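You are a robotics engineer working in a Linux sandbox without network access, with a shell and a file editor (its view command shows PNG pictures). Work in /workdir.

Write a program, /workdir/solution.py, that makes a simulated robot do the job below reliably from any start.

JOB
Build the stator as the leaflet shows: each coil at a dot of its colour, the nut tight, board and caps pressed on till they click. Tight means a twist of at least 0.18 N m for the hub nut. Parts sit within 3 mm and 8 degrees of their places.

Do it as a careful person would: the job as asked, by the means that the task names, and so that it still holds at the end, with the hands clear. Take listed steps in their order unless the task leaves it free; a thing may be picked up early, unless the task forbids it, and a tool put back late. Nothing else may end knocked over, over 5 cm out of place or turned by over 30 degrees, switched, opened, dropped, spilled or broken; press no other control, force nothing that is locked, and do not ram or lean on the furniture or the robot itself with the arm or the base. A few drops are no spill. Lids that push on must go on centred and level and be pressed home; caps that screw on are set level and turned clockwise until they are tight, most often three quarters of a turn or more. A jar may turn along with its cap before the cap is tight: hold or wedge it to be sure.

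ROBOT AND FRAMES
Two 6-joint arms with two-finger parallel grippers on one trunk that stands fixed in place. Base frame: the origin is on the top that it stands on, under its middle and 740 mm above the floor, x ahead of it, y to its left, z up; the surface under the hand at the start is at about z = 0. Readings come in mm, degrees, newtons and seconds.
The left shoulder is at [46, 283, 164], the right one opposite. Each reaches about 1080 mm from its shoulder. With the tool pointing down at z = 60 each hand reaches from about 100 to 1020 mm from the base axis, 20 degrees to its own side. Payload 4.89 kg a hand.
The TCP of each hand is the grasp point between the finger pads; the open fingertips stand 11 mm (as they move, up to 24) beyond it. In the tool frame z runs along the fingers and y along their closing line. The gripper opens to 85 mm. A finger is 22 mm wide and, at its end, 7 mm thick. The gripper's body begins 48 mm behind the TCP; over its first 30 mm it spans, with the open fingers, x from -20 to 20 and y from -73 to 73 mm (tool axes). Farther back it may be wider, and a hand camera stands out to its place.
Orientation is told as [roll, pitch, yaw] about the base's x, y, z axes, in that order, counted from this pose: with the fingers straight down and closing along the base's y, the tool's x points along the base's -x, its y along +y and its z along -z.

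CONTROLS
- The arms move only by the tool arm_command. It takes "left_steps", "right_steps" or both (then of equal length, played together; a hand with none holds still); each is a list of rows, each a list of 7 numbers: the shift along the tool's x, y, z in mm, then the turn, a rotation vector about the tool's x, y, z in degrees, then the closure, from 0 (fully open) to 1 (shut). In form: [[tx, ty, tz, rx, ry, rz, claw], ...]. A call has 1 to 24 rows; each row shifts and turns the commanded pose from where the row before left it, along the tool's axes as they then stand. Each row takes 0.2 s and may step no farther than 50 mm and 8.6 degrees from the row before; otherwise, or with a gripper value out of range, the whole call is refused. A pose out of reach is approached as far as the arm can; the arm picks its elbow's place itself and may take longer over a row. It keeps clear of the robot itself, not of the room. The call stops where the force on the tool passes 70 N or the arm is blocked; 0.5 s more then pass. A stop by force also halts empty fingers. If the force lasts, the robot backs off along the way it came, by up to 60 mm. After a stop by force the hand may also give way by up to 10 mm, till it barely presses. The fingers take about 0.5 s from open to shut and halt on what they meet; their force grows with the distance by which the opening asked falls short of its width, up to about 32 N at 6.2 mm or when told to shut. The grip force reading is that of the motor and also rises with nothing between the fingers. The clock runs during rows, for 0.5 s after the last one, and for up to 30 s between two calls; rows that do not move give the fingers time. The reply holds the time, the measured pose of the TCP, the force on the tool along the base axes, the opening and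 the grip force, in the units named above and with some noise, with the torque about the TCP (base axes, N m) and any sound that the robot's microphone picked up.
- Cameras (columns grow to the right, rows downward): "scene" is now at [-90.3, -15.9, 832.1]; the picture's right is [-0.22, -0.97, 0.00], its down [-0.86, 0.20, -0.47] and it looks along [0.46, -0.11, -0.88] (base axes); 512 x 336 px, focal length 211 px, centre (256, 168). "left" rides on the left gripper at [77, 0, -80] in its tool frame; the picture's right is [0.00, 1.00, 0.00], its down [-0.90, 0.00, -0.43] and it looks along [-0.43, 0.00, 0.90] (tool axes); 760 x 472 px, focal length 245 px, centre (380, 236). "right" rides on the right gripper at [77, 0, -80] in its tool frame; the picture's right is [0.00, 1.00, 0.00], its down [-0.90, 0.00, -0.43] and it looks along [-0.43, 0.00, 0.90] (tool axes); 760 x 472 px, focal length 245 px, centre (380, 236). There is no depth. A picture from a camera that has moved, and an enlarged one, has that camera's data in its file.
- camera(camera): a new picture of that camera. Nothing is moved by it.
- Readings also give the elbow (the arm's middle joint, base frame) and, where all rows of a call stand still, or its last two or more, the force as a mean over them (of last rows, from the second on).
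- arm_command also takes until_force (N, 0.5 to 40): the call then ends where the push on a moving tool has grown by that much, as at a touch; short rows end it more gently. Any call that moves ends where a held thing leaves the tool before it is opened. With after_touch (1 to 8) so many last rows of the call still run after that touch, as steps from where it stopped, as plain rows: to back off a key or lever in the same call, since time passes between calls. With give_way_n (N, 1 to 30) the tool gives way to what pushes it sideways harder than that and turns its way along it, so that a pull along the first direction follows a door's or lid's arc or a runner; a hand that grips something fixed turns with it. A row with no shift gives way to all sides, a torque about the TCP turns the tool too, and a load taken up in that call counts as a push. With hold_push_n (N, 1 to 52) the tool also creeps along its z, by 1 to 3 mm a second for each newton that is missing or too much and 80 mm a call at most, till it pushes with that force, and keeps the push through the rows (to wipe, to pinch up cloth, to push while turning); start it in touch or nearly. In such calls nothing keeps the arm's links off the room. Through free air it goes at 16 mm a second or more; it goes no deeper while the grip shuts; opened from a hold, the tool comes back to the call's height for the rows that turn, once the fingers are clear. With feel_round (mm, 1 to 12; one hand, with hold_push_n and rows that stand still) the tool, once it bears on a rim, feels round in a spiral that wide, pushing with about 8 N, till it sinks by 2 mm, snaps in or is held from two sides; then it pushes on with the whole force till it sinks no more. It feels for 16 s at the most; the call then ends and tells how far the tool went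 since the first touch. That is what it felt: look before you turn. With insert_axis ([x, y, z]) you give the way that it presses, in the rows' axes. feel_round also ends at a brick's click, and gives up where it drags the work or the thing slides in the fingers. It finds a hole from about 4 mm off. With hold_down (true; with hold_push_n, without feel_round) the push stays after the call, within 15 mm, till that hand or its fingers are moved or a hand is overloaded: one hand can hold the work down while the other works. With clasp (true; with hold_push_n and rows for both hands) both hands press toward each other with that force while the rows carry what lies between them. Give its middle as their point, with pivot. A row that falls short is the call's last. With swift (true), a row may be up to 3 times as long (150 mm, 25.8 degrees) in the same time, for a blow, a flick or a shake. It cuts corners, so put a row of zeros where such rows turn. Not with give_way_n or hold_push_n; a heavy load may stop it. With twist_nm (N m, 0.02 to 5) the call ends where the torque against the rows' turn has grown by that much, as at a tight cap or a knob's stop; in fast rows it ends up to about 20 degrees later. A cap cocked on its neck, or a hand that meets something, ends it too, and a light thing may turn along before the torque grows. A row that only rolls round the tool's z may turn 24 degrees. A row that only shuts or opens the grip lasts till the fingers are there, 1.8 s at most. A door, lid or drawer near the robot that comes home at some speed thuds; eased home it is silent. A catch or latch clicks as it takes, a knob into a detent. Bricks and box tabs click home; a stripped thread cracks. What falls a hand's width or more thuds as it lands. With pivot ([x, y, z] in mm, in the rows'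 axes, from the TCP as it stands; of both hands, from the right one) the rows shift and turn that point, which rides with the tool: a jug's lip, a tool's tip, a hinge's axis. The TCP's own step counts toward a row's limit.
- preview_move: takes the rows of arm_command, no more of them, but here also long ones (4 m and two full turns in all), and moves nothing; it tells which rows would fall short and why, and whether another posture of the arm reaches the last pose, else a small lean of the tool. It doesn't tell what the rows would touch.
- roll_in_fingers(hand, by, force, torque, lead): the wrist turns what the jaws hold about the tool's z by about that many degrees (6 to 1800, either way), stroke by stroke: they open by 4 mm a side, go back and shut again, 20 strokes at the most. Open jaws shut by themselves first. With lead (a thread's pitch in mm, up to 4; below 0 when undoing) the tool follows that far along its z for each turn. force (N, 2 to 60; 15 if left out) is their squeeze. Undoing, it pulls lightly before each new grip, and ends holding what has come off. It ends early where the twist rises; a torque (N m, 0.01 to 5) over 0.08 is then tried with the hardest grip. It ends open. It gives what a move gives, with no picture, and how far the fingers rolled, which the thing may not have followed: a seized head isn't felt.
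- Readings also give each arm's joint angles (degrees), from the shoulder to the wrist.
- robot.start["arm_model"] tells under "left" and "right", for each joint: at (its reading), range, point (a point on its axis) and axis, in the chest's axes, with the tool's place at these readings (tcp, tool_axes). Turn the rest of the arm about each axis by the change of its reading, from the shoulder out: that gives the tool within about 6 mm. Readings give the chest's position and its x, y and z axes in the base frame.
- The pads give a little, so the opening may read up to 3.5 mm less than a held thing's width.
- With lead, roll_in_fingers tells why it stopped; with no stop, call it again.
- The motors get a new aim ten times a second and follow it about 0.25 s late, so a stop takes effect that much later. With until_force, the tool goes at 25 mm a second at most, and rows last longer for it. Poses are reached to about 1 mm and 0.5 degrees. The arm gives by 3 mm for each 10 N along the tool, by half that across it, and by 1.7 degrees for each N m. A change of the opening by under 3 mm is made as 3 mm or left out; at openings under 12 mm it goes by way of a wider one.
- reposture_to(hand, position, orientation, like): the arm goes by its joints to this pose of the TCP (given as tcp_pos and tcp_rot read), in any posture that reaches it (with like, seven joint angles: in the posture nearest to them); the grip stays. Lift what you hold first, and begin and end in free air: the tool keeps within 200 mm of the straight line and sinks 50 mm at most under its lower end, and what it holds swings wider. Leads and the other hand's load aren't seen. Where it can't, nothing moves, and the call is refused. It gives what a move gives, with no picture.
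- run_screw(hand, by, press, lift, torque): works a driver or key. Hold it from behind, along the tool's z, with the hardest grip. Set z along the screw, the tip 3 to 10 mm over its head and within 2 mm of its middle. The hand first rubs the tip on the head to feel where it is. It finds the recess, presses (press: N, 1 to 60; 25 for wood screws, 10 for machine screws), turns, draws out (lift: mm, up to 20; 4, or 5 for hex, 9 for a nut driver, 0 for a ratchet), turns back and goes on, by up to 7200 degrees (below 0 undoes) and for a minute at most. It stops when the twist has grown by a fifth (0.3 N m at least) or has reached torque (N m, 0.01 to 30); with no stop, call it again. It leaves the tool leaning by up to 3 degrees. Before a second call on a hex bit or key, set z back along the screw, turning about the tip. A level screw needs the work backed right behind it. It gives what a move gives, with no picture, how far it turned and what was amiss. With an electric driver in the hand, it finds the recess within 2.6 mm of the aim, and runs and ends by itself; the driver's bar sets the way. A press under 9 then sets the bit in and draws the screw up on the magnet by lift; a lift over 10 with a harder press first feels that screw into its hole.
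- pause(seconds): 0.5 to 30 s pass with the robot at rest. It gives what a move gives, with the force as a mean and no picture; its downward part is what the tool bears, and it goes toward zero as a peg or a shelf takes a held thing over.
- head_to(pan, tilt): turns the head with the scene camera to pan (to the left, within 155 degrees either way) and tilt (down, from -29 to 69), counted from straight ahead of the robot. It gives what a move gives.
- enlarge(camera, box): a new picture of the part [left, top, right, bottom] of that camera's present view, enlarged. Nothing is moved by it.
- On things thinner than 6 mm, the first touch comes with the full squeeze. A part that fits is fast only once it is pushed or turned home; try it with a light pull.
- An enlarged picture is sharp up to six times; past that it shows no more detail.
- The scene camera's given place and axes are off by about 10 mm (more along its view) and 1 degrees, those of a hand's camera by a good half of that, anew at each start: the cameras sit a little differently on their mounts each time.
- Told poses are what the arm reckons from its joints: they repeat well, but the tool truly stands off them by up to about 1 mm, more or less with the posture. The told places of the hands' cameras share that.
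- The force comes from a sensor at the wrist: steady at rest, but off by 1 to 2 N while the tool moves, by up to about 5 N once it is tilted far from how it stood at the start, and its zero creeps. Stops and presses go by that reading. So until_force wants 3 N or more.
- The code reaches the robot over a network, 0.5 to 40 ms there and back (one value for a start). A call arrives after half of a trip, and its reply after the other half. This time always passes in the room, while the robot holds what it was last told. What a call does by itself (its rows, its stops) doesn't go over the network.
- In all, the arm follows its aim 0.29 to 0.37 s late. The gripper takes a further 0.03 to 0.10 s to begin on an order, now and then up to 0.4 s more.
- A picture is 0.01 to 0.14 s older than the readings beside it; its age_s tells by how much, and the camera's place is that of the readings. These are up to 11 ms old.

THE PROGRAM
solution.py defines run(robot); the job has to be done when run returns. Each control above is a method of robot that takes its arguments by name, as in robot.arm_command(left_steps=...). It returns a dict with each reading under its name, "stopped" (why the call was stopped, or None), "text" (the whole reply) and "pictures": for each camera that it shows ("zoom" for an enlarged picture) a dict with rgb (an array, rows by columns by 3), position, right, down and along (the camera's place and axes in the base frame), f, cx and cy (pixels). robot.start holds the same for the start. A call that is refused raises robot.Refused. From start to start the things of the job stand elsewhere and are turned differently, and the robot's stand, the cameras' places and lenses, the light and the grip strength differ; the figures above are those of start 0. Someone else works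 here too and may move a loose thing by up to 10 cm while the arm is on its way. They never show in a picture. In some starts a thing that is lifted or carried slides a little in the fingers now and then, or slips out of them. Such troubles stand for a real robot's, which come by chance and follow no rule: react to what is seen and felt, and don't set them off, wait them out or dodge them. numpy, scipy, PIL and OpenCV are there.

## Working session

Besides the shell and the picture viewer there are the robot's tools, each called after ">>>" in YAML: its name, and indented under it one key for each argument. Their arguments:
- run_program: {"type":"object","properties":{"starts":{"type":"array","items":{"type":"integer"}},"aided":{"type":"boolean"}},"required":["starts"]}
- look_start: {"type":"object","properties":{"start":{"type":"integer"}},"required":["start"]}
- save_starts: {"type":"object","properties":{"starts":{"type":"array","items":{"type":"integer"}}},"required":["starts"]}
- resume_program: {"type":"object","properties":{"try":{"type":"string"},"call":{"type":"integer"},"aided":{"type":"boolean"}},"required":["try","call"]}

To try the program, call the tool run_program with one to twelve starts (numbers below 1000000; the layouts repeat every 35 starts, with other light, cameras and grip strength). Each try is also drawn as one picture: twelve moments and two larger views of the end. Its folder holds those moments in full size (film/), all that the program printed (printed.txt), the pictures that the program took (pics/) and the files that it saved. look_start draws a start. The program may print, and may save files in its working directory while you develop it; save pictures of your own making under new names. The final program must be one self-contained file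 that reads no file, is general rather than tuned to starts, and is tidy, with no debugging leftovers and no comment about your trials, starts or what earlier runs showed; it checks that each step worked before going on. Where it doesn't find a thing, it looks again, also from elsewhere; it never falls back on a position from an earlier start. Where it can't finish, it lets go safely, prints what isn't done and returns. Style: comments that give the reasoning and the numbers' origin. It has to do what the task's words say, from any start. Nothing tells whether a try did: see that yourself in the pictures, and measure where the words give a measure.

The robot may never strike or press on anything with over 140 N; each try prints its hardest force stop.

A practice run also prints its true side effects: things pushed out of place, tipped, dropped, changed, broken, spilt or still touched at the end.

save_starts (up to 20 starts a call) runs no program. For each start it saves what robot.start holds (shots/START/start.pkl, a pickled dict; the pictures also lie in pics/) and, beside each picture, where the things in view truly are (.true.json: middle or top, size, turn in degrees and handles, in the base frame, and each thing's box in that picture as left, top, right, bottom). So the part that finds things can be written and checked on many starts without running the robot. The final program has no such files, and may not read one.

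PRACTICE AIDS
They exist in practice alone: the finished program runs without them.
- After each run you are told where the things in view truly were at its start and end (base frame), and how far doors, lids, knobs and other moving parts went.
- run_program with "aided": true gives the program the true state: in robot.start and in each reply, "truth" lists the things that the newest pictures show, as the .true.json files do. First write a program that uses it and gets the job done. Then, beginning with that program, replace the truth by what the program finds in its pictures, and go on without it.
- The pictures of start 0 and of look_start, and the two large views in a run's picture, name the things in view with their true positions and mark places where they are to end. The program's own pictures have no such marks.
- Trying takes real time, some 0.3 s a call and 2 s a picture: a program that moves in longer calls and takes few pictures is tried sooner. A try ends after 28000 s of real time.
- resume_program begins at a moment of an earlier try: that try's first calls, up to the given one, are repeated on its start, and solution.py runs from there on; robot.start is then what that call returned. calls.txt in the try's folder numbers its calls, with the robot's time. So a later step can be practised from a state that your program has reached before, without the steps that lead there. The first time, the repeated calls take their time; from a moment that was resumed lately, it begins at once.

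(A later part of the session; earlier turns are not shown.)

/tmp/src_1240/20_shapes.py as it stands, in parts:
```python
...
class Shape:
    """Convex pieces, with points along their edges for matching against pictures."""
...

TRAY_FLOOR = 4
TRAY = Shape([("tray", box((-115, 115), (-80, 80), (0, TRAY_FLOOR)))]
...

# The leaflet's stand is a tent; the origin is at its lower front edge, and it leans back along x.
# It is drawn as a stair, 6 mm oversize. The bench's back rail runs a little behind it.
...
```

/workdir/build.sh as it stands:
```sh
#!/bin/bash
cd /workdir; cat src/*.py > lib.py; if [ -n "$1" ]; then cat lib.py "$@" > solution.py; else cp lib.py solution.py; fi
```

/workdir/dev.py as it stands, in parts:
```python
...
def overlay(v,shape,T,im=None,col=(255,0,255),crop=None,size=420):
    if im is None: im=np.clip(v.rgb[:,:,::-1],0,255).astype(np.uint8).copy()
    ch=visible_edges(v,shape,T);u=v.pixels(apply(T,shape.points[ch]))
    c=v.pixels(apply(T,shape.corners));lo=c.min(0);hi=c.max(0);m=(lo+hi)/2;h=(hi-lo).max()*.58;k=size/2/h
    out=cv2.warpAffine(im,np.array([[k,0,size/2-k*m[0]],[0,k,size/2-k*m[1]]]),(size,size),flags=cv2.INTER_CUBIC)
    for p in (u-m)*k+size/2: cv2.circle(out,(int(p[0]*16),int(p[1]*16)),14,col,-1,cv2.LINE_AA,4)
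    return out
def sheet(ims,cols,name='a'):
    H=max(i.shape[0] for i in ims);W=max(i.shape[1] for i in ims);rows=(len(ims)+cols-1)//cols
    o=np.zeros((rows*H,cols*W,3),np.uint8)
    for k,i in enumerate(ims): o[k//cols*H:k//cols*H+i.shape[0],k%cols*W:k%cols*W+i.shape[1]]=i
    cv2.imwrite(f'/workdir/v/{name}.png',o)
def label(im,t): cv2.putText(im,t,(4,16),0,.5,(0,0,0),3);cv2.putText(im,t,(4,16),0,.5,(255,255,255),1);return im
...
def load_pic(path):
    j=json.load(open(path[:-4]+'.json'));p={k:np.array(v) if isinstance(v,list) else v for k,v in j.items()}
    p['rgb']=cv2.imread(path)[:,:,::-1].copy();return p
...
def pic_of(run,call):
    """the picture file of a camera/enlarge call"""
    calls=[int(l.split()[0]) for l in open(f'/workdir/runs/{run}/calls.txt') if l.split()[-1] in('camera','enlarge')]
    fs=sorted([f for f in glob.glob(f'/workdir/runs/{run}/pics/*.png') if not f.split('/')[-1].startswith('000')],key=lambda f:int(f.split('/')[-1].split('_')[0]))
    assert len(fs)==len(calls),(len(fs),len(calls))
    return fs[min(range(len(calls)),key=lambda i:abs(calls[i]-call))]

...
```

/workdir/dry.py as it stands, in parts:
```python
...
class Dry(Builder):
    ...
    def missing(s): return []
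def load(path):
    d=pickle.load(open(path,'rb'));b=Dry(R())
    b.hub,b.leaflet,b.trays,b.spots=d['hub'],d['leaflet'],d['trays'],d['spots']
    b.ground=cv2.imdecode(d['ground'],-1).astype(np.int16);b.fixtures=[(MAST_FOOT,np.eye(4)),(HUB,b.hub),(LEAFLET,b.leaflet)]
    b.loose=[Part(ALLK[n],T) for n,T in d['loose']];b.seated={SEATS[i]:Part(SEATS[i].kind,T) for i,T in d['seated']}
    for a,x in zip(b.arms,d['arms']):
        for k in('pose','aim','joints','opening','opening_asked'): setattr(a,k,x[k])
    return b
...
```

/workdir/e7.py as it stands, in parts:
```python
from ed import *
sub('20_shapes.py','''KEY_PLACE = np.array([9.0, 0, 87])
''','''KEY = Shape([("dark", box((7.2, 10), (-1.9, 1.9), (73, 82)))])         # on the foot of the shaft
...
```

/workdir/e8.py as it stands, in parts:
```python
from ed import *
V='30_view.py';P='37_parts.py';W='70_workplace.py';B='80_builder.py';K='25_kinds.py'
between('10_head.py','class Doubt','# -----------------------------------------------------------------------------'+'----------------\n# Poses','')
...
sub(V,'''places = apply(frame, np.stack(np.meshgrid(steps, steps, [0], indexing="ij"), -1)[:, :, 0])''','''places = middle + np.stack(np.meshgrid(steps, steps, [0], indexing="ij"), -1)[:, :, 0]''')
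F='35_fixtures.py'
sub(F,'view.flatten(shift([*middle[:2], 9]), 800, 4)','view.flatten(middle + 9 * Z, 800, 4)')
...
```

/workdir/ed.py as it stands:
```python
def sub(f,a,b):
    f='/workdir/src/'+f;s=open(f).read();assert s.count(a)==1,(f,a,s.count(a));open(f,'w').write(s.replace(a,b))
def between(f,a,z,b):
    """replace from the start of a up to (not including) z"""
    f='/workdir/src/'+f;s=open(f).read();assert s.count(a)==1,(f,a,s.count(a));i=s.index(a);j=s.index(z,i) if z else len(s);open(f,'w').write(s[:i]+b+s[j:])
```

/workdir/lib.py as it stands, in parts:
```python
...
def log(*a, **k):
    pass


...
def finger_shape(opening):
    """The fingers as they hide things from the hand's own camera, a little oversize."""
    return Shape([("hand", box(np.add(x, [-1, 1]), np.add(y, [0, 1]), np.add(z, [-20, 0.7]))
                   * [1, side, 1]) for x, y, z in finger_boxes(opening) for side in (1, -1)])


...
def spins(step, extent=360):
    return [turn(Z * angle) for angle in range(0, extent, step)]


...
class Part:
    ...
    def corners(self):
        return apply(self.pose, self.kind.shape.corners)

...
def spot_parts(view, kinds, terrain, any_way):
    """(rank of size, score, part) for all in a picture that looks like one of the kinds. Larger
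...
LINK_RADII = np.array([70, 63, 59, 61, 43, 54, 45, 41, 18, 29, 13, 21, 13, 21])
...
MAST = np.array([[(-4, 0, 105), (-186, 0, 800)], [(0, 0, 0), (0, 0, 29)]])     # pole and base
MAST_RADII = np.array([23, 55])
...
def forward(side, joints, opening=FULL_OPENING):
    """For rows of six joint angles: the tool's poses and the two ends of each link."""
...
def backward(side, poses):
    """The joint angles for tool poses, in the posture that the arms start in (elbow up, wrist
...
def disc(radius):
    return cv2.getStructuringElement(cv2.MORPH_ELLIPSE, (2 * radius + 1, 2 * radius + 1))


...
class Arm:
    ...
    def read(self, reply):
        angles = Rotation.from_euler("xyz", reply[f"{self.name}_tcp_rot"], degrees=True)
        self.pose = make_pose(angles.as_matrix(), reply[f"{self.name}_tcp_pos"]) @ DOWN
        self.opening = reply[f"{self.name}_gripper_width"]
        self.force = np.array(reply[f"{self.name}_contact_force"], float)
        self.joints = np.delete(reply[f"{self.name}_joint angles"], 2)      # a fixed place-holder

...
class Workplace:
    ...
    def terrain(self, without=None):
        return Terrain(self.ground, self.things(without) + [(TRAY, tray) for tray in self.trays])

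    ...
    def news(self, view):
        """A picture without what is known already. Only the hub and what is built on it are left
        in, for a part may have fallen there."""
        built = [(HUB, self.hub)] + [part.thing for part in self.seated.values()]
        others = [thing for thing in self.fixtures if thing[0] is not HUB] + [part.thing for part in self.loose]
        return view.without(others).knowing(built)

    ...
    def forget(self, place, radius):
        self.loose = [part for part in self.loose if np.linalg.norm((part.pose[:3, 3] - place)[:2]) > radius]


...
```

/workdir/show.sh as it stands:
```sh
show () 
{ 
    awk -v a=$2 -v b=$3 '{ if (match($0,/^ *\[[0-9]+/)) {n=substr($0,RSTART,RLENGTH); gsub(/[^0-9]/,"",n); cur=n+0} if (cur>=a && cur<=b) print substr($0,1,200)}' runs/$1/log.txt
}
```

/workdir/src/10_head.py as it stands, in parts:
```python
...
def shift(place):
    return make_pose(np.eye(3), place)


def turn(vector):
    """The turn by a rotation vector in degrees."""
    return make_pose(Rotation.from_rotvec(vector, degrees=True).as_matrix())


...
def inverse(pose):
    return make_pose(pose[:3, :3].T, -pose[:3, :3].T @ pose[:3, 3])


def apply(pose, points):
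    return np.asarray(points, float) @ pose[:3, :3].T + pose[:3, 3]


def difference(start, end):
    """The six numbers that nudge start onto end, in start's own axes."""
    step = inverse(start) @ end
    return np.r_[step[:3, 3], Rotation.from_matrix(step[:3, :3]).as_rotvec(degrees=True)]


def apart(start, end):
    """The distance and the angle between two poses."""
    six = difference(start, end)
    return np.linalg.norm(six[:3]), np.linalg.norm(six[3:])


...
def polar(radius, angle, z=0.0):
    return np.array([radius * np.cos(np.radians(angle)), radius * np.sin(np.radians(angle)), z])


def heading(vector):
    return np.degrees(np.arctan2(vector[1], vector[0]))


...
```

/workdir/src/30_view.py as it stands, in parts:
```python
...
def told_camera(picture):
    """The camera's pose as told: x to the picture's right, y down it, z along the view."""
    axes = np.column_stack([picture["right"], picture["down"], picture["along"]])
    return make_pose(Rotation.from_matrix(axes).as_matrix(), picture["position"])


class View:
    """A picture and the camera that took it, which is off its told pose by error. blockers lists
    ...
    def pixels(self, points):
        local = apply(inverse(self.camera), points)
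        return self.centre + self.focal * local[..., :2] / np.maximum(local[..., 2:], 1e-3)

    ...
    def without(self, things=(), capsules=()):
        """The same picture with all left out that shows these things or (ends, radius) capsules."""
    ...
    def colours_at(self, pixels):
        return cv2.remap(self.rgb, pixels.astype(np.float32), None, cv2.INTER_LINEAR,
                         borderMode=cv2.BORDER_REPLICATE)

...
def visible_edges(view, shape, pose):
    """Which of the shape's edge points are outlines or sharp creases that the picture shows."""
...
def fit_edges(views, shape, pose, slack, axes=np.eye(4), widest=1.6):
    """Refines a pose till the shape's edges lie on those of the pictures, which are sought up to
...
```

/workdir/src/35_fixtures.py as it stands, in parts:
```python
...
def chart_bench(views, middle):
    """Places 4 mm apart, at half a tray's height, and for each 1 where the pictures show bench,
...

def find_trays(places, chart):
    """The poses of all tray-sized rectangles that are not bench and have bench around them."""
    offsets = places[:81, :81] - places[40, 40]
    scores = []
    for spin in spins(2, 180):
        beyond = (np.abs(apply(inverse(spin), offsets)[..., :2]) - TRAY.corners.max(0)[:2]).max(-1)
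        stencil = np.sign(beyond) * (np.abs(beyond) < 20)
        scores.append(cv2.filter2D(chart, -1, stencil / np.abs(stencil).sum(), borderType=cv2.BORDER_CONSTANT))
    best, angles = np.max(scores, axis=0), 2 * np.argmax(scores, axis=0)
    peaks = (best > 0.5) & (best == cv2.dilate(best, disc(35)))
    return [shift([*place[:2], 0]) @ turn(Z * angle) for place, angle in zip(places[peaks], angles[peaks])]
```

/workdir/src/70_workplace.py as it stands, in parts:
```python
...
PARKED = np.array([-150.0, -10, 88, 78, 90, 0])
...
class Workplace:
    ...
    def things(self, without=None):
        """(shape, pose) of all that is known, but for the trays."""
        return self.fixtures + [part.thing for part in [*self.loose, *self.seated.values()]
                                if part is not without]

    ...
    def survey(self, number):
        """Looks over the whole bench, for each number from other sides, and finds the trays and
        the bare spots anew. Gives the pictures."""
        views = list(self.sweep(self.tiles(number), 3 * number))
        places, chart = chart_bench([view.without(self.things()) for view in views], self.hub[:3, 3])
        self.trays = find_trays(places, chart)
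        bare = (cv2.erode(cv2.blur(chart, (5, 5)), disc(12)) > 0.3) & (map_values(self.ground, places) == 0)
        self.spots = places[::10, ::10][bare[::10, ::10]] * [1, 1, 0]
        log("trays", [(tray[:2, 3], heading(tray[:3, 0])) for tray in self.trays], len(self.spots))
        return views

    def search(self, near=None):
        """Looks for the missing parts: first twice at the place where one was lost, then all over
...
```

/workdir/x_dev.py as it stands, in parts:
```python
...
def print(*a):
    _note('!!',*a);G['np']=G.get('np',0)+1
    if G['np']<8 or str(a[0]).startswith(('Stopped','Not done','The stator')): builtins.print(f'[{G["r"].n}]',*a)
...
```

```bash
cd /workdir; cat dev.py dry.py; ls runs; ls runs/031_start61 | head; ls runs/031_start61/states runs/031_start61/pics | head -60
```

```text
from lib import *
import pickle,json,glob,time
np.set_printoptions(suppress=True,linewidth=160,precision=2)
def overlay(v,shape,T,im=None,col=(255,0,255),crop=None,size=420):
    if im is None: im=np.clip(v.rgb[:,:,::-1],0,255).astype(np.uint8).copy()
    ch=visible_edges(v,shape,T);u=v.pixels(apply(T,shape.points[ch]))
    c=v.pixels(apply(T,shape.corners));lo=c.min(0);hi=c.max(0);m=(lo+hi)/2;h=(hi-lo).max()*.58;k=size/2/h
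    out=cv2.warpAffine(im,np.array([[k,0,size/2-k*m[0]],[0,k,size/2-k*m[1]]]),(size,size),flags=cv2.INTER_CUBIC)
    for p in (u-m)*k+size/2: cv2.circle(out,(int(p[0]*16),int(p[1]*16)),14,col,-1,cv2.LINE_AA,4)
    return out
def sheet(ims,cols,name='a'):
    H=max(i.shape[0] for i in ims);W=max(i.shape[1] for i in ims);rows=(len(ims)+cols-1)//cols
    o=np.zeros((rows*H,cols*W,3),np.uint8)
    for k,i in enumerate(ims): o[k//cols*H:k//cols*H+i.shape[0],k%cols*W:k%cols*W+i.shape[1]]=i
    cv2.imwrite(f'/workdir/v/{name}.png',o)
def label(im,t): cv2.putText(im,t,(4,16),0,.5,(0,0,0),3);cv2.putText(im,t,(4,16),0,.5,(255,255,255),1);return im
def old_view(run,name,w=85):
    p=pickle.load(open(f'/workdir/runs/{run}/saved.pkl','rb'))[name]
    return View(p,np.ones(3,np.float32),np.load('/workdir/e0.npy'),make_pose(p['R'],p['tcp']),w)
def load_pic(path):
    j=json.load(open(path[:-4]+'.json'));p={k:np.array(v) if isinstance(v,list) else v for k,v in j.items()}
    p['rgb']=cv2.imread(path)[:,:,::-1].copy();return p
MOUNT=shift([76,0,-79.7])@turn([0,-25.5,0])@turn(Z*90)
def unpack(d): return View(d['picture'],d['gains'],d['error'],d['tool'],d['opening'])

def unpack(d):
    if 'blockers' in d:
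        v=View(d['picture'],d['gains'],d['error'],[(finger_shape(d['opening']),d['tool'])]);v.unmasked=d['unmasked'];return v
    v=View(d['picture'],d['gains'],d['error'],[(finger_shape(d['opening']),d['tool'])])
    best=None
    for side in (1,-1):
        q=backward(side,d['tool'])
        if np.isfinite(q).all():
            best=side
    v.tool=d['tool']
    return v

def pic_of(run,call):
    """the picture file of a camera/enlarge call"""
    calls=[int(l.split()[0]) for l in open(f'/workdir/runs/{run}/calls.txt') if l.split()[-1] in('camera','enlarge')]
    fs=sorted([f for f in glob.glob(f'/workdir/runs/{run}/pics/*.png') if not f.split('/')[-1].startswith('000')],key=lambda f:int(f.split('/')[-1].split('_')[0]))
    assert len(fs)==len(calls),(len(fs),len(calls))
    return fs[min(range(len(calls)),key=lambda i:abs(calls[i]-call))]

ALLK={k.name:k for g in BY_SIZE for k in g}
def fit_view(path):
    d=pickle.load(open(path,'rb'));v=View.__new__(View)
    v.rgb=d['rgb'].astype(np.float32);v.told=d['told'];v.camera=d['camera'];v.focal=d['focal'];v.centre=d['centre'];v.bench_level=d['level'];v.unmasked=d['unmasked'];v.explained={}
    a=min(d['arms'],key=lambda a:np.linalg.norm(a[0][:3,3]-v.eye));v.blockers=[(finger_shape(a[1]),a[0])]
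    return v,d
"""planner dry run: perfect arms, no pictures"""
import lib,sys,io,contextlib,collections
from dev import *
ALLK={k.name:k for g in BY_SIZE for k in g}
class R:
    Refused=KeyError
    start=pickle.load(open('shots/0/start.pkl','rb'))
S=collections.Counter()
def follow(a,poses,**o):
    q=backward(a.side,np.array(poses));assert np.isfinite(q).all(),'unreachable row'
    S['rows']+=len(poses);a.pose=a.aim=poses[-1];a.joints=q[-1]
    a.opening=a.hold.grip.width if a.hold else (a.opening_asked if a.opening_asked>=a.opening else a.opening_asked+7*(len(poses)==2 and not o))
    return dict(stopped=None)
Arm.follow=follow;Arm.would_reach=lambda a,p:True
class Dry(Builder):
    def look_again(s,plan): pass
    def check_hold(s,arm): pass
    def measure_base(s,arm,seat): return s.base(seat)[1]
    def drive_home(s,arm,seat,end):
        arm.follow([end@inverse(arm.hold.pose)]);s.let_go(arm);s.withdraw(arm);s.seated[seat]=Part(seat.kind,end)
    def put_down(s,arm,end):
        S['relay '+arm.hold.kind.name.split()[-1]]+=1;kind=arm.hold.kind;tool=end@inverse(arm.hold.pose)
        s.go(arm,s.above(arm,tool));arm.follow([tool]);s.let_go(arm);s.loose.append(Part(kind,end));s.withdraw(arm)
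    def pick(s,plan):
        a=plan.arm;a.follow([plan.tool]);a.hold=plan.hold;a.opening=plan.hold.grip.width;a.opening_asked=a.opening-7;s.loose.remove(plan.part)
    def search(s,*a): pass
    def check_seat(s,*a): pass
    def missing(s): return []
def load(path):
    d=pickle.load(open(path,'rb'));b=Dry(R())
    b.hub,b.leaflet,b.trays,b.spots=d['hub'],d['leaflet'],d['trays'],d['spots']
    b.ground=cv2.imdecode(d['ground'],-1).astype(np.int16);b.fixtures=[(MAST_FOOT,np.eye(4)),(HUB,b.hub),(LEAFLET,b.leaflet)]
    b.loose=[Part(ALLK[n],T) for n,T in d['loose']];b.seated={SEATS[i]:Part(SEATS[i].kind,T) for i,T in d['seated']}
    for a,x in zip(b.arms,d['arms']):
        for k in('pose','aim','joints','opening','opening_asked'): setattr(a,k,x[k])
    return b
def dry(path):
    S.clear();t=time.time();b=load(path);o=io.StringIO();fails=[]
    with contextlib.redirect_stdout(o):
        for seat in SEATS:
            if seat in b.seated: continue
            try: b.fill(seat)
            except Trouble as e:
                fails.append(seat.name);b.seated[seat]=Part(seat.kind,b.base(seat)[1]@seat.place)
                for a in b.arms: a.hold=None
                p=[p for p in b.loose if p.kind is seat.kind]
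                if p: b.loose.remove(p[0]);fails.append(p[0].pose[:2,3].round())
        b.leave()
    msgs=collections.Counter(o.getvalue().splitlines())
    return f'{path.split("/")[1][4:]} {time.time()-t:.0f}s {dict(S)} FAIL {fails} {dict(msgs)}'
if __name__=='__main__':
    import multiprocessing as mp
    ps=[p for a in sys.argv[1:] for p in sorted(glob.glob(f'runs/{a}/states/0.pkl'))]
    with mp.Pool(2) as P:
        for l in P.imap(dry,ps): print(l[:600],flush=True)
002_start1
004_start0
005_start0
006_start0
007_start0
008_start1
009_start0
010_start0
011_start0
012_start0
013_start0
014_start0
015_start0
016_start1
016_start10
016_start14
016_start18
016_start32
016_start34
017_start0
018_start0
019_start0
020_start0
021_start0
022_start1
023_start1
024_start1
024_start2
024_start3
024_start4
025_start40
025_start41
025_start42
025_start43
025_start44
025_start45
025_start46
025_start47
025_start48
025_start49
025_start50
025_start51
026_start0
027_start1
027_start52
027_start53
027_start54
027_start55
027_start67
028_start0
029_start0
030_start0
030_start1
030_start2
030_start49
030_start54
030_start67
031_start36
031_start56
031_start57
031_start58
031_start59
031_start60
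031_start61
031_start62
031_start63
031_start64
031_start65
031_start66
calls.txt
film
film.png
fits
log.txt
pics
printed.txt
solution.py
states
runs/031_start61/pics:
000_left.json
000_left.png
000_right.json
000_right.png
000_scene.json
000_scene.png
006_zoom.json
006_zoom.png
010_zoom.json
010_zoom.png
011_right.json
011_right.png
014_zoom.json
014_zoom.png
015_right.json
015_right.png
017_zoom.json
017_zoom.png
018_right.json
018_right.png
021_zoom.json
021_zoom.png
022_right.json
022_right.png
025_zoom.json
025_zoom.png
026_right.json
026_right.png
038_zoom.json
038_zoom.png
039_left.json
039_left.png
042_zoom.json
042_zoom.png
043_left.json
043_left.png
046_zoom.json
046_zoom.png
047_left.json
047_left.png
051_zoom.json
051_zoom.png
052_left.json
052_left.png
055_zoom.json
055_zoom.png
056_left.json
056_left.png
059_zoom.json
059_zoom.png
061_zoom.json
061_zoom.png
064_zoom.json
064_zoom.png
066_zoom.json
066_zoom.png
069_zoom.json
069_zoom.png
071_zoom.json
```

```bash
cd /workdir; cp -r src /tmp/src_1300; ./build.sh; . show.sh; show 031_start61 335 360; echo; show 031_start63 405 430; echo; show 031_start59 240 270; ls runs/031_start61/states runs/031_start63/states runs/031_start59/states; cat t22.py | head -40
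```

```text
[335 788s 1098r] look blue coil 0.70 [ 279.92 -479.01   27.73] [-0.03  0.01 -0.14 -0.09 -0.05  1.  ]
[342 801s 1109r] grip right 22.00 [-0.22 -0.06 -0.57 -0.09 -0.06 -0.  ] [ 0.  -0.5  0.3]
   [343] arm_command stopped=stopped in row 6 (right hand): the held thing left the tool; the commanded pose is now the measured one heard=None
!! the blue coil has left the fingers
[343 802s 1111r] trouble
[346 809s 1118r] search []
[349 820s 1128r] search []

[409 1040s 1433r] look blue coil 0.59 [ 99.3  211.28  14.19] [ 1.06  0.25 -0.89  0.08 -0.56  0.48]
[416 1053s 1445r] grip right 22.10 [ 0.18 -0.01  0.28 -0.01  0.23 -0.35] [ 0.2 -0.1 -0.2]
   [417] arm_command stopped=stopped in row 19 (right hand): the held thing left the tool; the commanded pose is now the measured one heard=thud
!! the blue coil has left the fingers
[417 1057s 1451r] trouble
[420 1064s 1464r] search []
[422 1073s 1482r] search []

[240 570s 834r] confirm 0.98 [ 0.3  -0.32  0.05 -0.1   0.23 -0.25]
[240 570s 834r] === seat 7 green coil at dot 10
[242 576s 840r] look green coil 0.81 [333.31 323.99  27.86] [ 0.02  0.06 -0.03 -0.05  0.1   0.63]
[249 588s 851r] grip left 21.80 [-0.11 -0.5   0.55  0.11  0.42 -0.08] [0.  0.6 0. ]
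   [250] arm_command stopped=stopped in row 14 (left hand): the held thing left the tool; the commanded pose is now the measured one heard=None
!! the green coil has left the fingers
[250 591s 855r] trouble
[253 597s 870r] search [('green coil', array([323., 180.,  18.]), np.float64(0.46)), ('blue coil', array([254., 187.,  28.]), np.float64(0.53))]
!! no hand can take the green coil to its seat
[253 597s 870r] trouble
[256 610s 891r] search [('green coil', array([323., 180.,  18.]), np.float64(0.25)), ('blue coil', array([254., 187.,  28.]), np.float64(0.43)), ('blue coil', array([257., 257.,  28.]), np.float64(0.5
!! no hand can take the green coil to its seat
[256 610s 891r] trouble
[259 622s 910r] search [('blue coil', array([254., 187.,  28.]), np.float64(0.48)), ('blue coil', array([257., 257.,  28.]), np.float64(0.51))]
[262 637s 930r] search [('blue coil', array([254., 187.,  28.]), np.float64(0.52)), ('blue coil', array([257., 257.,  28.]), np.float64(0.55))]
runs/031_start59/states:
0.pkl
1.pkl
2.pkl
3.pkl
4.pkl
5.pkl
6.pkl
7.pkl

runs/031_start61/states:
0.pkl
1.pkl
10.pkl
11.pkl
2.pkl
3.pkl
4.pkl
5.pkl
6.pkl
7.pkl
8.pkl
9.pkl

runs/031_start63/states:
0.pkl
1.pkl
10.pkl
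11.pkl
2.pkl
3.pkl
4.pkl
5.pkl
6.pkl
7.pkl
8.pkl
9.pkl
from dev import *
import collections
acc=collections.defaultdict(list)
for f in sorted(glob.glob('runs/03[01]*/fits/*confirm.pkl'))[::5]:
    v,d=fit_view(f);st=d['state'];things=[(HUB,st['hub'])]+[(SEATS[i].kind.shape,T) for i,T in st['seated']]
    px=np.indices(v.rgb.shape[:2])[::-1,::6,::6].reshape(2,-1).T;ends=v.on_level(px,0);best=np.full(len(px),np.inf);col=np.full(len(px),'none',object)
    for sh,T in things+v.blockers:
        p,dep=sh.cast(T,v.eye,ends);m=dep<best;best[m]=dep[m];col[m]=np.array([('hub '+c if sh is HUB else c) for c in sh.colours],object)[p[m]]
    maps=colour_maps(v.rgb[px[:,1],px[:,0]],v.bench_level)
    for c in set(col): acc[c].append([m[col==c].mean() for m in maps.values()]+[(col==c).sum()])
print(list(maps))
for c,a in sorted(acc.items()): a=np.array(a);print(c.ljust(10),(np.average(a[:,:-1],0,a[:,-1])*100).round().astype(int))
```

```bash
cd /workdir; cat > t23.py <<'E'
import dry
from dry import *
def view_of(b,run,call):
    f=pic_of(run,call);p=load_pic(f)
    arm=min(b.arms,key=lambda a:0 if a.name in json.dumps(json.load(open(f[:-4]+'.json'))) else 1)
    return p,f
for run,st,calls,side,gone in [('031_start61',11,(346,349),1,(279.9,-479)),('031_start63',11,(420,422),1,(99,211)),('031_start59',7,(253,256),0,(333,324))]:
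    b=load(f'runs/{run}/states/{st}.pkl');d=pickle.load(open(f'runs/{run}/states/{st}.pkl','rb'))
    if run.endswith('63'): b.loose=[p for p in b.loose if p.kind.name!='blue coil']
    b.forget(np.array([*gone,0.]),20)
    miss=Workplace.missing(b);print(run,[k.name for k in miss])
    ims=[]
    for c in calls:
        p=load_pic(pic_of(run,c));a=d['arms'][side]
        v=View(p,a['gains'],a['camera_error']);v.blockers=[(finger_shape(35),v.told@inverse(a['mount']))]
        t=time.time();n=b.news(v);t1=time.time()-t
        s=spot_parts(n,miss,b.terrain(),True)
        print(c,round(t1,1),round(time.time()-t,1),[(x[2].kind.name,round(x[1],2),x[2].pose[:3,3].round(),x[2].pose[2,:3].round(1)) for x in s])
        im=np.clip(v.rgb[:,:,::-1],0,255).astype(np.uint8).copy()
        for x in s:
            for q in v.pixels(apply(x[2].pose,x[2].kind.shape.points[visible_edges(v,x[2].kind.shape,x[2].pose)])): im[int(q[1]),int(q[0])]=(255,0,255)
        ims.append(im)
    globals().setdefault('A',[]).extend(ims)
sheet(A,2)
E
OMP_NUM_THREADS=1 python t23.py
```

```text
031_start61 ['blue coil']
346 0.0 2.1 [('blue coil', np.float64(0.62), array([ 228., -480.,   22.]), array([-1.,  0., -0.]))]
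349 0.0 2.2 [('blue coil', np.float64(0.48), array([ 228., -480.,   22.]), array([-1.,  0., -0.]))]
031_start63 ['blue coil']
420 0.0 2.2 [('blue coil', np.float64(0.6), array([-50., 308.,  18.]), array([-1., -0.,  0.]))]
422 0.0 1.4 [('blue coil', np.float64(0.6), array([-49., 308.,  18.]), array([-1., -0., -0.]))]
031_start59 ['green coil']
253 0.0 2.0 [('green coil', np.float64(0.46), array([323., 180.,  18.]), array([ 0.3, -1. , -0. ]))]
256 0.0 2.0 [('green coil', np.float64(0.51), array([323., 180.,  18.]), array([ 0.3, -1. , -0. ]))]
```

View /workdir/v/a.png

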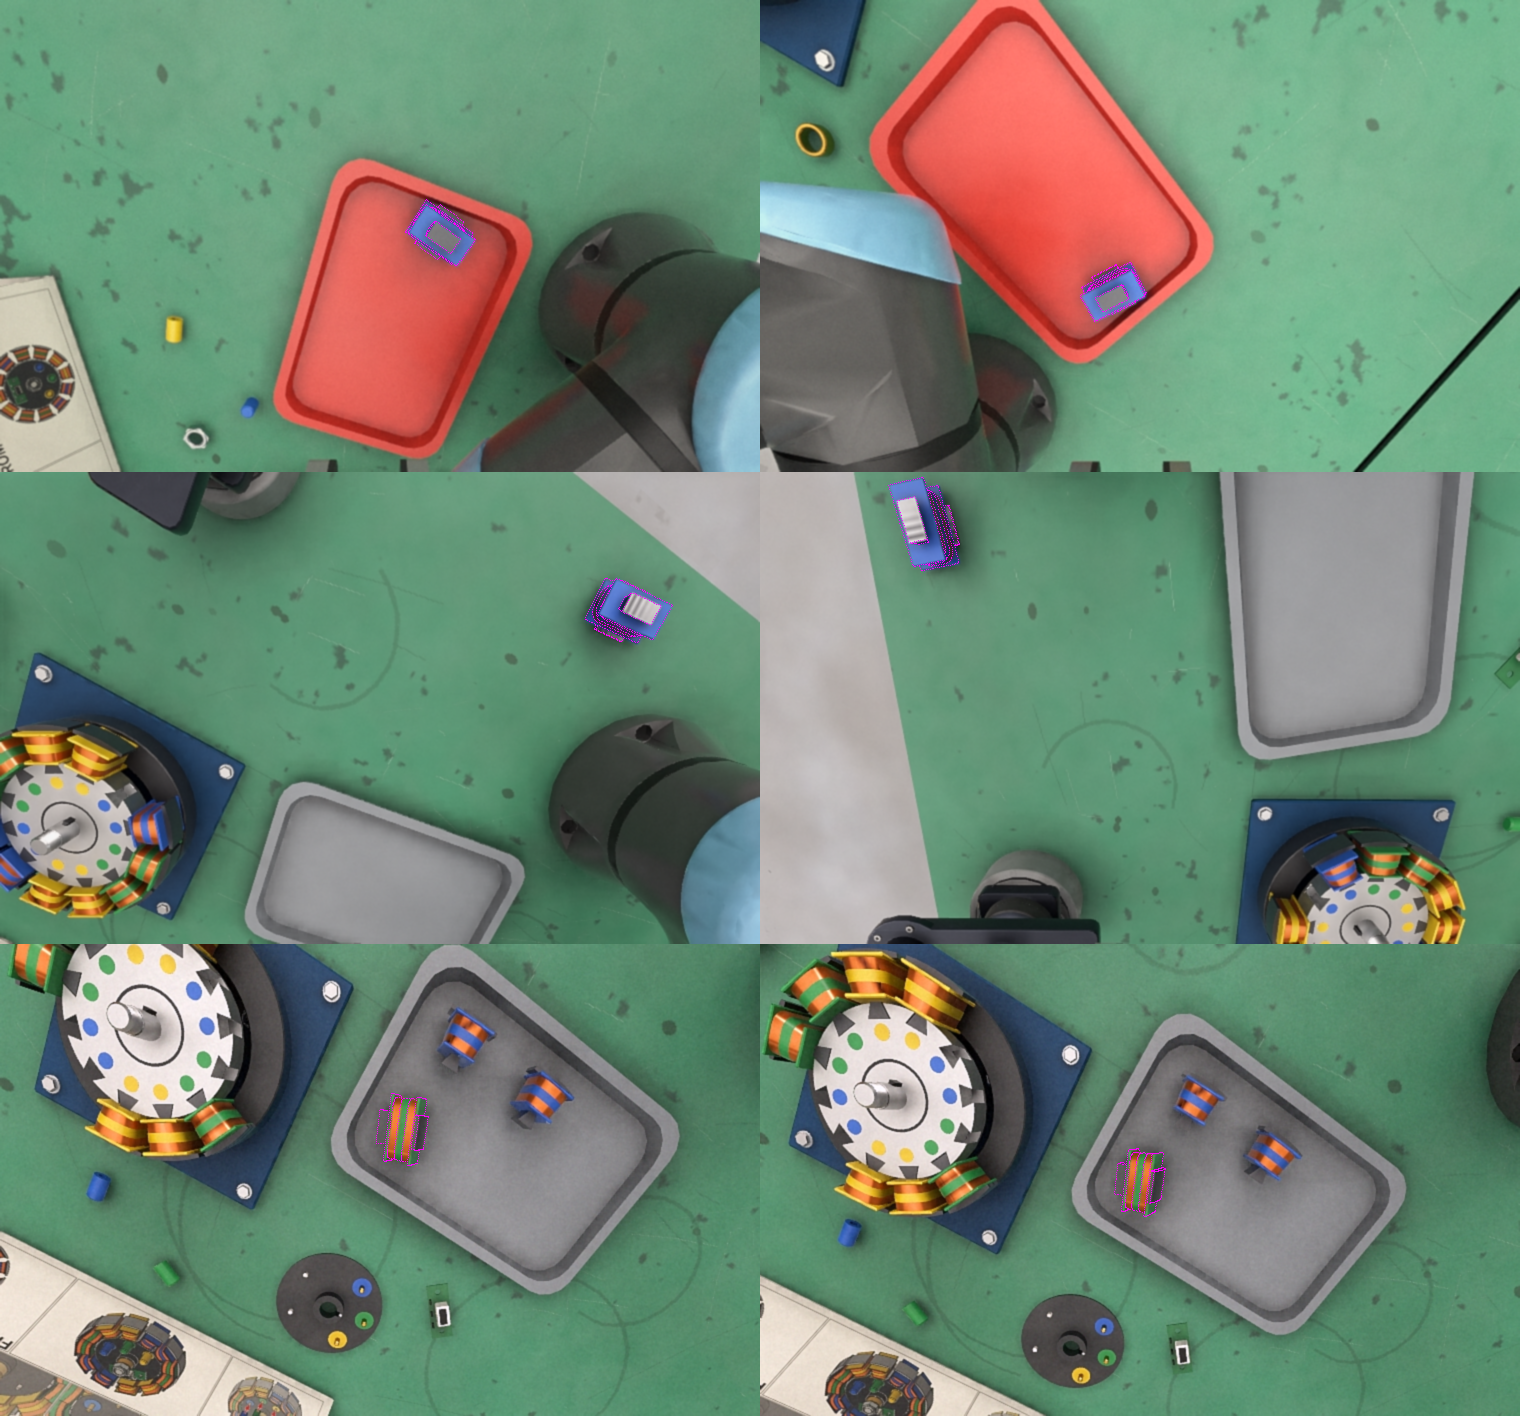

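```bash
cd /workdir; grep -c "left the fingers" runs/03*/log.txt runs/027*/log.txt | tr '\n' ' '; python - <<'E'
import json,glob
for s in (24,26,1):
    for t in json.load(open(glob.glob(f'shots/{s}/pics/*scene.true.json')[0])):
        if isinstance(t,dict) and ('tray' in str(t) or 'bin' in str(t) or 'dish' in str(t)): print(s,t)
E
cat > t24.py <<'E'
from dry import *
run='031_start59';b=load(f'runs/{run}/states/7.pkl');d=pickle.load(open(f'runs/{run}/states/7.pkl','rb'))
print([(t[:2,3],heading(t[:3,0])) for t in b.trays])
ims=[]
for c in (253,256):
    p=load_pic(pic_of(run,c));a=d['arms'][0];v=View(p,a['gains'],a['camera_error'])
    T=min(b.trays,key=lambda t:np.linalg.norm(t[:2,3]-[300,240]))
    print(apply(inverse(T),v.eye))
    for z in (18,4):
        g=np.stack(np.meshgrid(np.arange(-130,130,1/3),np.arange(-95,95,1/3),[z]),-1)[:,:,0]
        im=np.clip(v.colours_at(v.pixels(apply(T,g)))[:,:,::-1],0,255).astype(np.uint8).copy()
        for x in range(-130,130,10): im[::6,(x+130)*3]=(0,0,255) if x%50==0 else (255,255,255)
        for y in range(-90,95,10): im[(y+95)*3,::6]=(0,0,255) if y%50==0 else (255,255,255)
        ims.append(label(im,f'z={z}'))
sheet(ims,2)
E
python t24.py
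```

```text
runs/030_start0/log.txt:0 runs/030_start1/log.txt:0 runs/030_start2/log.txt:0 runs/030_start49/log.txt:0 runs/030_start54/log.txt:0 runs/030_start67/log.txt:0 runs/031_start36/log.txt:0 runs/031_start56/log.txt:0 runs/031_start57/log.txt:1 runs/031_start58/log.txt:0 runs/031_start59/log.txt:3 runs/031_start60/log.txt:0 runs/031_start61/log.txt:2 runs/031_start62/log.txt:0 runs/031_start63/log.txt:2 runs/031_start64/log.txt:0 runs/031_start65/log.txt:0 runs/031_start66/log.txt:0 runs/027_start1/log.txt:0 runs/027_start52/log.txt:2 runs/027_start53/log.txt:5 runs/027_start54/log.txt:0 runs/027_start55/log.txt:0 runs/027_start67/log.txt:0 [(array([ 242.03, -242.26]), np.float64(88.0)), (array([290.03, 253.74]), np.float64(88.0))]
[-91.81 -29.4  432.84]
[-95.89  12.3  434.73]
```

View /workdir/v/a.png

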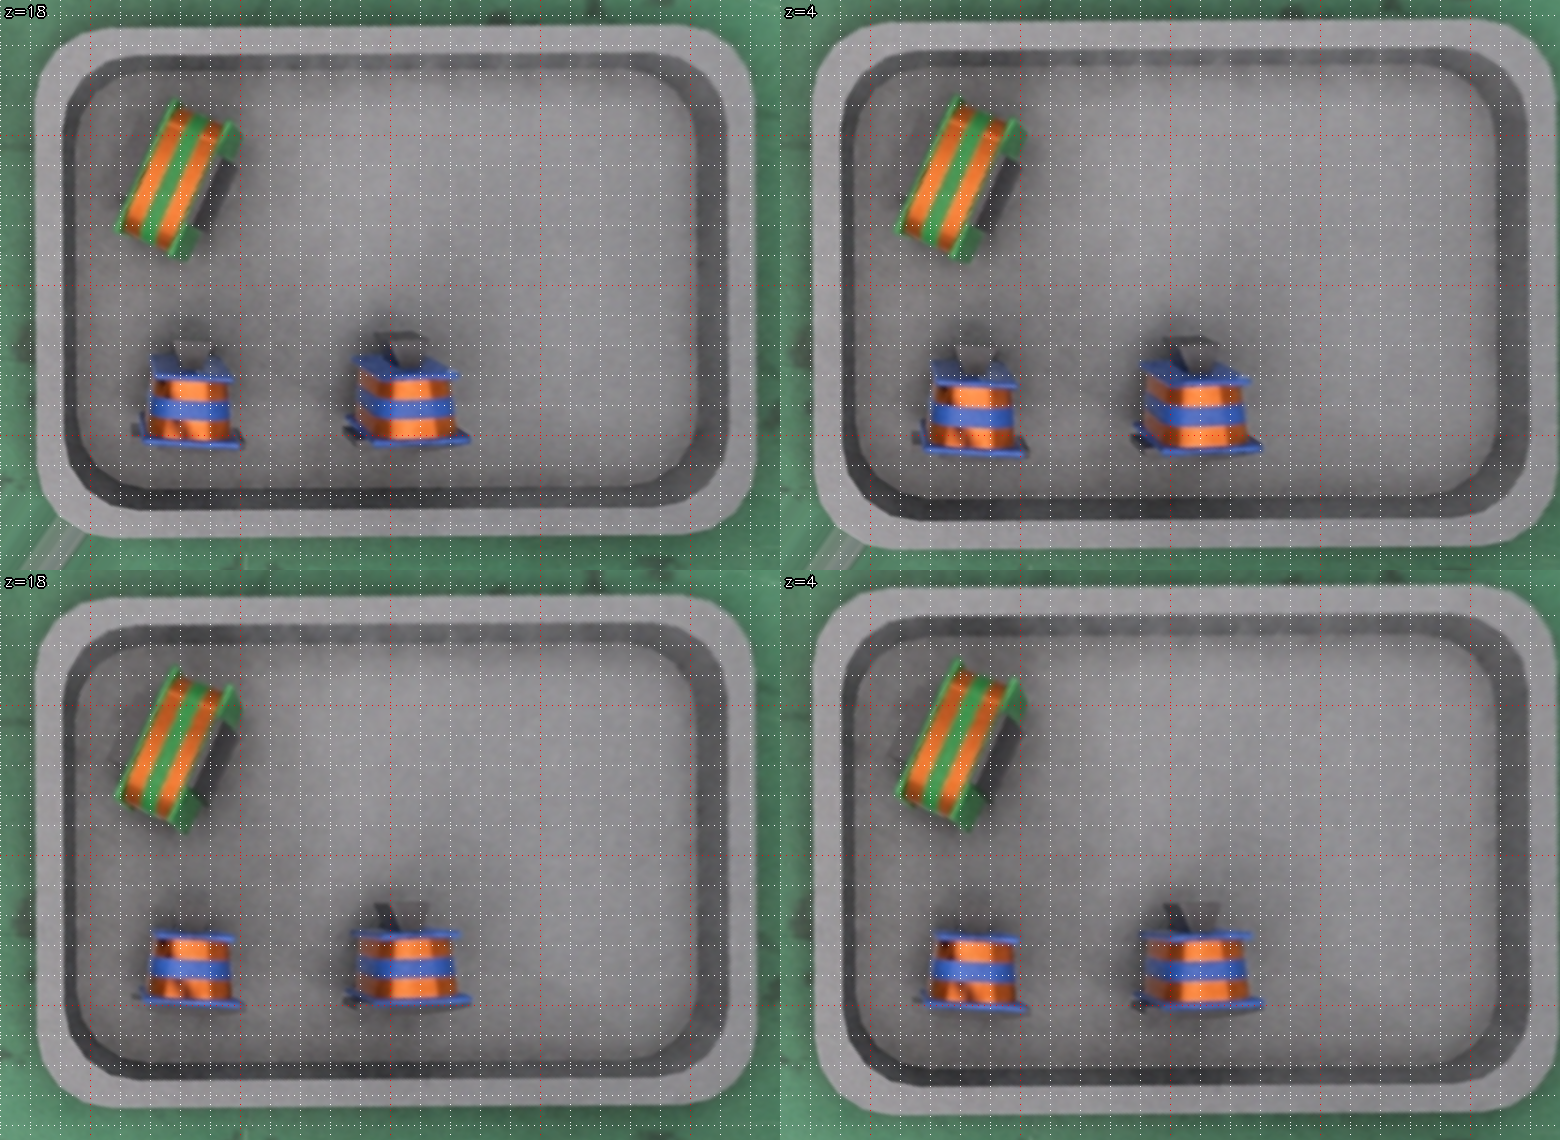

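```bash
cd /workdir; cat > e9.py <<'E'
from ed import *
between('20_shapes.py','TRAY_FLOOR = 4','# The leaflet\'s stand','''
def tray_shape():
    """A floor, and a rim with rounded corners; each section of the rim is (inset, height)."""
    sections = np.array([[polar(22, angle, z) + np.sign(polar(1, quarter + 45)) * [98 - inset, 63 - inset, 0]
                          for inset, z in ((3, 0), (0, 18), (9, 18), (13, 4))]
                         for quarter in range(0, 360, 90) for angle in range(quarter, quarter + 91, 30)])
    rim = np.concatenate([sections, np.roll(sections, 1, axis=0)], axis=1)
    return Shape([("tray", corners) for corners in [np.vstack(sections[:, [0, 3]]), *rim]])


TRAY = tray_shape()

''')
between('35_fixtures.py','def find_trays',None,'''def find_trays(views, places, chart):
    """The poses of all tray-sized rectangles that are not bench and have bench around them."""
    offsets = places[:81, :81] - places[40, 40]
    scores = []
    for spin in spins(2, 180):
        beyond = (np.abs(apply(inverse(spin), offsets)[..., :2]) - TRAY.corners.max(0)[:2]).max(-1)
        stencil = np.sign(beyond) * (np.abs(beyond) < 20)
        scores.append(cv2.filter2D(chart, -1, stencil / np.abs(stencil).sum(), borderType=cv2.BORDER_CONSTANT))
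    best, angles = np.max(scores, axis=0), 2 * np.argmax(scores, axis=0)
    peaks = (best > 0.5) & (best == cv2.dilate(best, disc(35)))
    guesses = [shift([*place[:2], 0]) @ turn(Z * angle) for place, angle in zip(places[peaks], angles[peaks])]
    return [fit_edges(views, TRAY, guess, [4, 4, 0.01, 0.01, 0.01, 2], widest=4)[0] for guess in guesses]


''')
sub('70_workplace.py','''        places, chart = chart_bench([view.without(self.things()) for view in views], self.hub[:3, 3])
        self.trays = find_trays(places, chart)
''','''        emptied = [view.without(self.things()) for view in views]
        places, chart = chart_bench(emptied, self.hub[:3, 3])
        self.trays = find_trays(emptied, places, chart)
''')
E
python e9.py; ./build.sh; grep -n TRAY_FLOOR src/*.py; tail -5 src/35_fixtures.py | cat -A | tail -4; head -3 src/37_parts.py
cat > t25.py <<'E'
from dry import *
import re,sys
def survey_views(run):
    d=pickle.load(open(f'runs/{run}/states/0.pkl','rb'));L=open(f'runs/{run}/log.txt').read()
    lo=int(re.search(r'\[(\d+) [^\]]*\] leaflet',L)[1]);hi=int(re.search(r'\[(\d+) [^\]]*\] trays',L)[1])
    vs=[]
    for l in open(f'runs/{run}/calls.txt'):
        if l.split()[-1]=='enlarge' and lo<int(l.split()[0])<=hi:
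            p=load_pic(pic_of(run,int(l.split()[0])));T=told_camera(p)
            # which arm: by text
            best=None
            for side,a in zip((1,-1),d['arms']):
                m=inverse(a['mount']);tool=T@m
                # a zoom camera keeps the axes of the hand camera
                q=backward(side,tool)
                if np.isfinite(q).all():
                    j=json.load(open(pic_of(run,int(l.split()[0]))[:-4]+'.json'))
                    best=(side,a,tool,q) if best is None or side*tool[1,3]>0 else best
            side,a,tool,q=best
            v=View(p,a['gains'],a['camera_error'],[(finger_shape(85),tool)])
            caps=list(zip([*forward(side,q)[1][0,:7],*forward(-side,PARKED)[1][0],*MAST],[*LINK_RADII[:7],*LINK_RADII,*MAST_RADII]))
            vs.append(v.without(capsules=caps))
    return vs
if __name__=='__main__':
  ims=[]
  for run in sys.argv[1:]:
    b=load(f'runs/{run}/states/0.pkl');vs=[v.without(b.fixtures) for v in survey_views(run)]
    t=time.time();places,chart=chart_bench(vs,b.hub[:3,3]);tr=find_trays(vs,places,chart);t=time.time()-t
    for T in tr:
        old=min(b.trays,key=lambda o:apart(o,T)[0]);P,share=fit_edges(vs,TRAY,T,[1,1,5,1,1,1])
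        print(run,T[:2,3],round(heading(T[:3,0]),1),difference(old,T)[[0,1,5]],'free',difference(T,P),round(share,2),round(t,1))
        v=max(vs,key=lambda v:len(visible_edges(v,TRAY,T)));ims.append(overlay(v,TRAY,T,size=380))
  sheet(ims,4)
E
OMP_NUM_THREADS=1 python t25.py 031_start59 031_start61 031_start63 031_start36 031_start64 030_start67
```

```text
    guesses = [shift([*place[:2], 0]) @ turn(Z * angle) for place, angle in zip(places[peaks], angles[peaks])]$
    return [fit_edges(views, TRAY, guess, [4, 4, 0.01, 0.01, 0.01, 2], widest=4)[0] for guess in guesses]$
$
$
# ---------------------------------------------------------------------------------------------
# Finding loose parts
# ---------------------------------------------------------------------------------------------
031_start59 [ 241.22 -241.59] 89.0 [0.64 0.83 1.04] free [-0.01 -0.37 -0.42 -0.37 -0.02 -0.2 ] 0.4 1.9
031_start59 [291.62 255.33] 88.0 [ 1.64 -1.53 -0.04] free [ 0.06  0.19 -0.37 -0.02 -0.08 -0.29] 0.65 1.9
031_start61 [220.07 108.1 ] 82.3 [ 0.59 -1.81 -1.66] free [ 0.29 -1.25 -0.14 -0.05 -0.04  0.92] 0.52 1.9
031_start61 [ 261.89 -398.94] 71.9 [-0.19  4.52  1.88] free [-0.01 -0.09 -0.71 -0.21  0.09 -0.02] 0.28 1.9
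031_start63 [256.46 270.31] 99.5 [-0.09 -0.06 -0.53] free [ 0.02  0.21 -1.7  -0.18 -0.22  0.2 ] 0.6 1.9
031_start63 [ 263.53 -237.92] 90.7 [-0.41 -3.13 -1.26] free [ 0.45 -0.87 -2.98 -1.25  0.38 -0.08] 0.36 1.9
031_start36 [ 265.   -314.28] 103.9 [ 1.75  0.76 -0.13] free [ 0.03 -0.01  0.1   0.06  0.05 -0.01] 0.6 1.7
031_start36 [269.88 202.44] 73.9 [-2.75  3.72 -2.08] free [ 0.1   0.33  0.6  -0.68  0.45 -0.08] 0.37 1.7
031_start64 [ 233.12 -213.31] 81.4 [-0.89  0.66 -0.57] free [ 0.06 -0.1  -0.57 -0.43 -0.27  0.04] 0.36 1.7
031_start64 [244.19 285.12] 89.3 [-2.55  5.62  1.34] free [ 0.06  0.32  0.79 -0.02  0.17 -0.37] 0.46 1.7
030_start67 [294.8  296.24] 102.1 [ 0.16 -0.82 -1.86] free [ 0.25 -0.07 -0.05  0.2   0.88  0.12] 0.32 1.7
030_start67 [ 321.66 -204.54] 73.1 [-0.49  0.27 -2.89] free [ 0.05  0.2   0.55 -0.56 -0.38  0.52] 0.49 1.7
```

View /workdir/v/a.png

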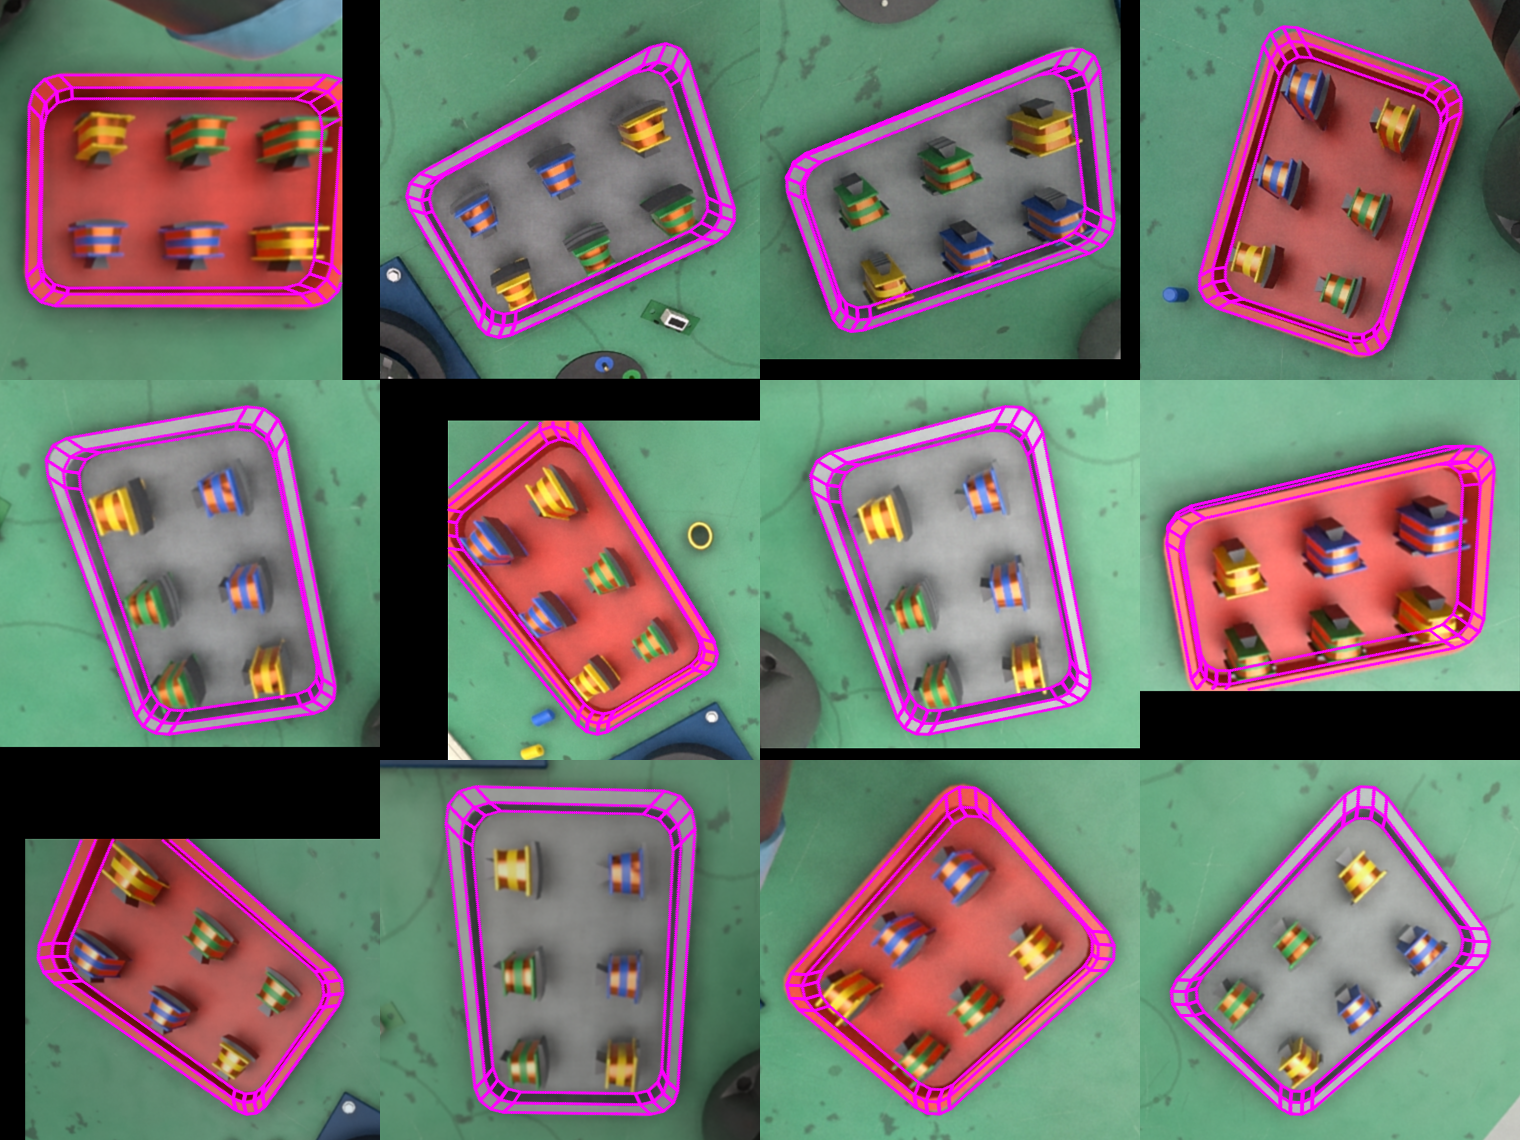

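```bash
cd /workdir; sed -e "s/031_start59/031_start61/; s/states\/7/states\/11/g; s/(253,256)/(346,349)/; s/\['arms'\]\[0\]/['arms'][1]/; s/\[300,240\]/[260,-400]/" t24.py > t24b.py; python t24b.py
```

```text
[(array([218.2, 107.7]), np.float64(84.0)), (array([ 266.2, -400.3]), np.float64(70.0))]
[-117.92  -51.16  436.04]
[-31.91 -73.56 436.05]
```

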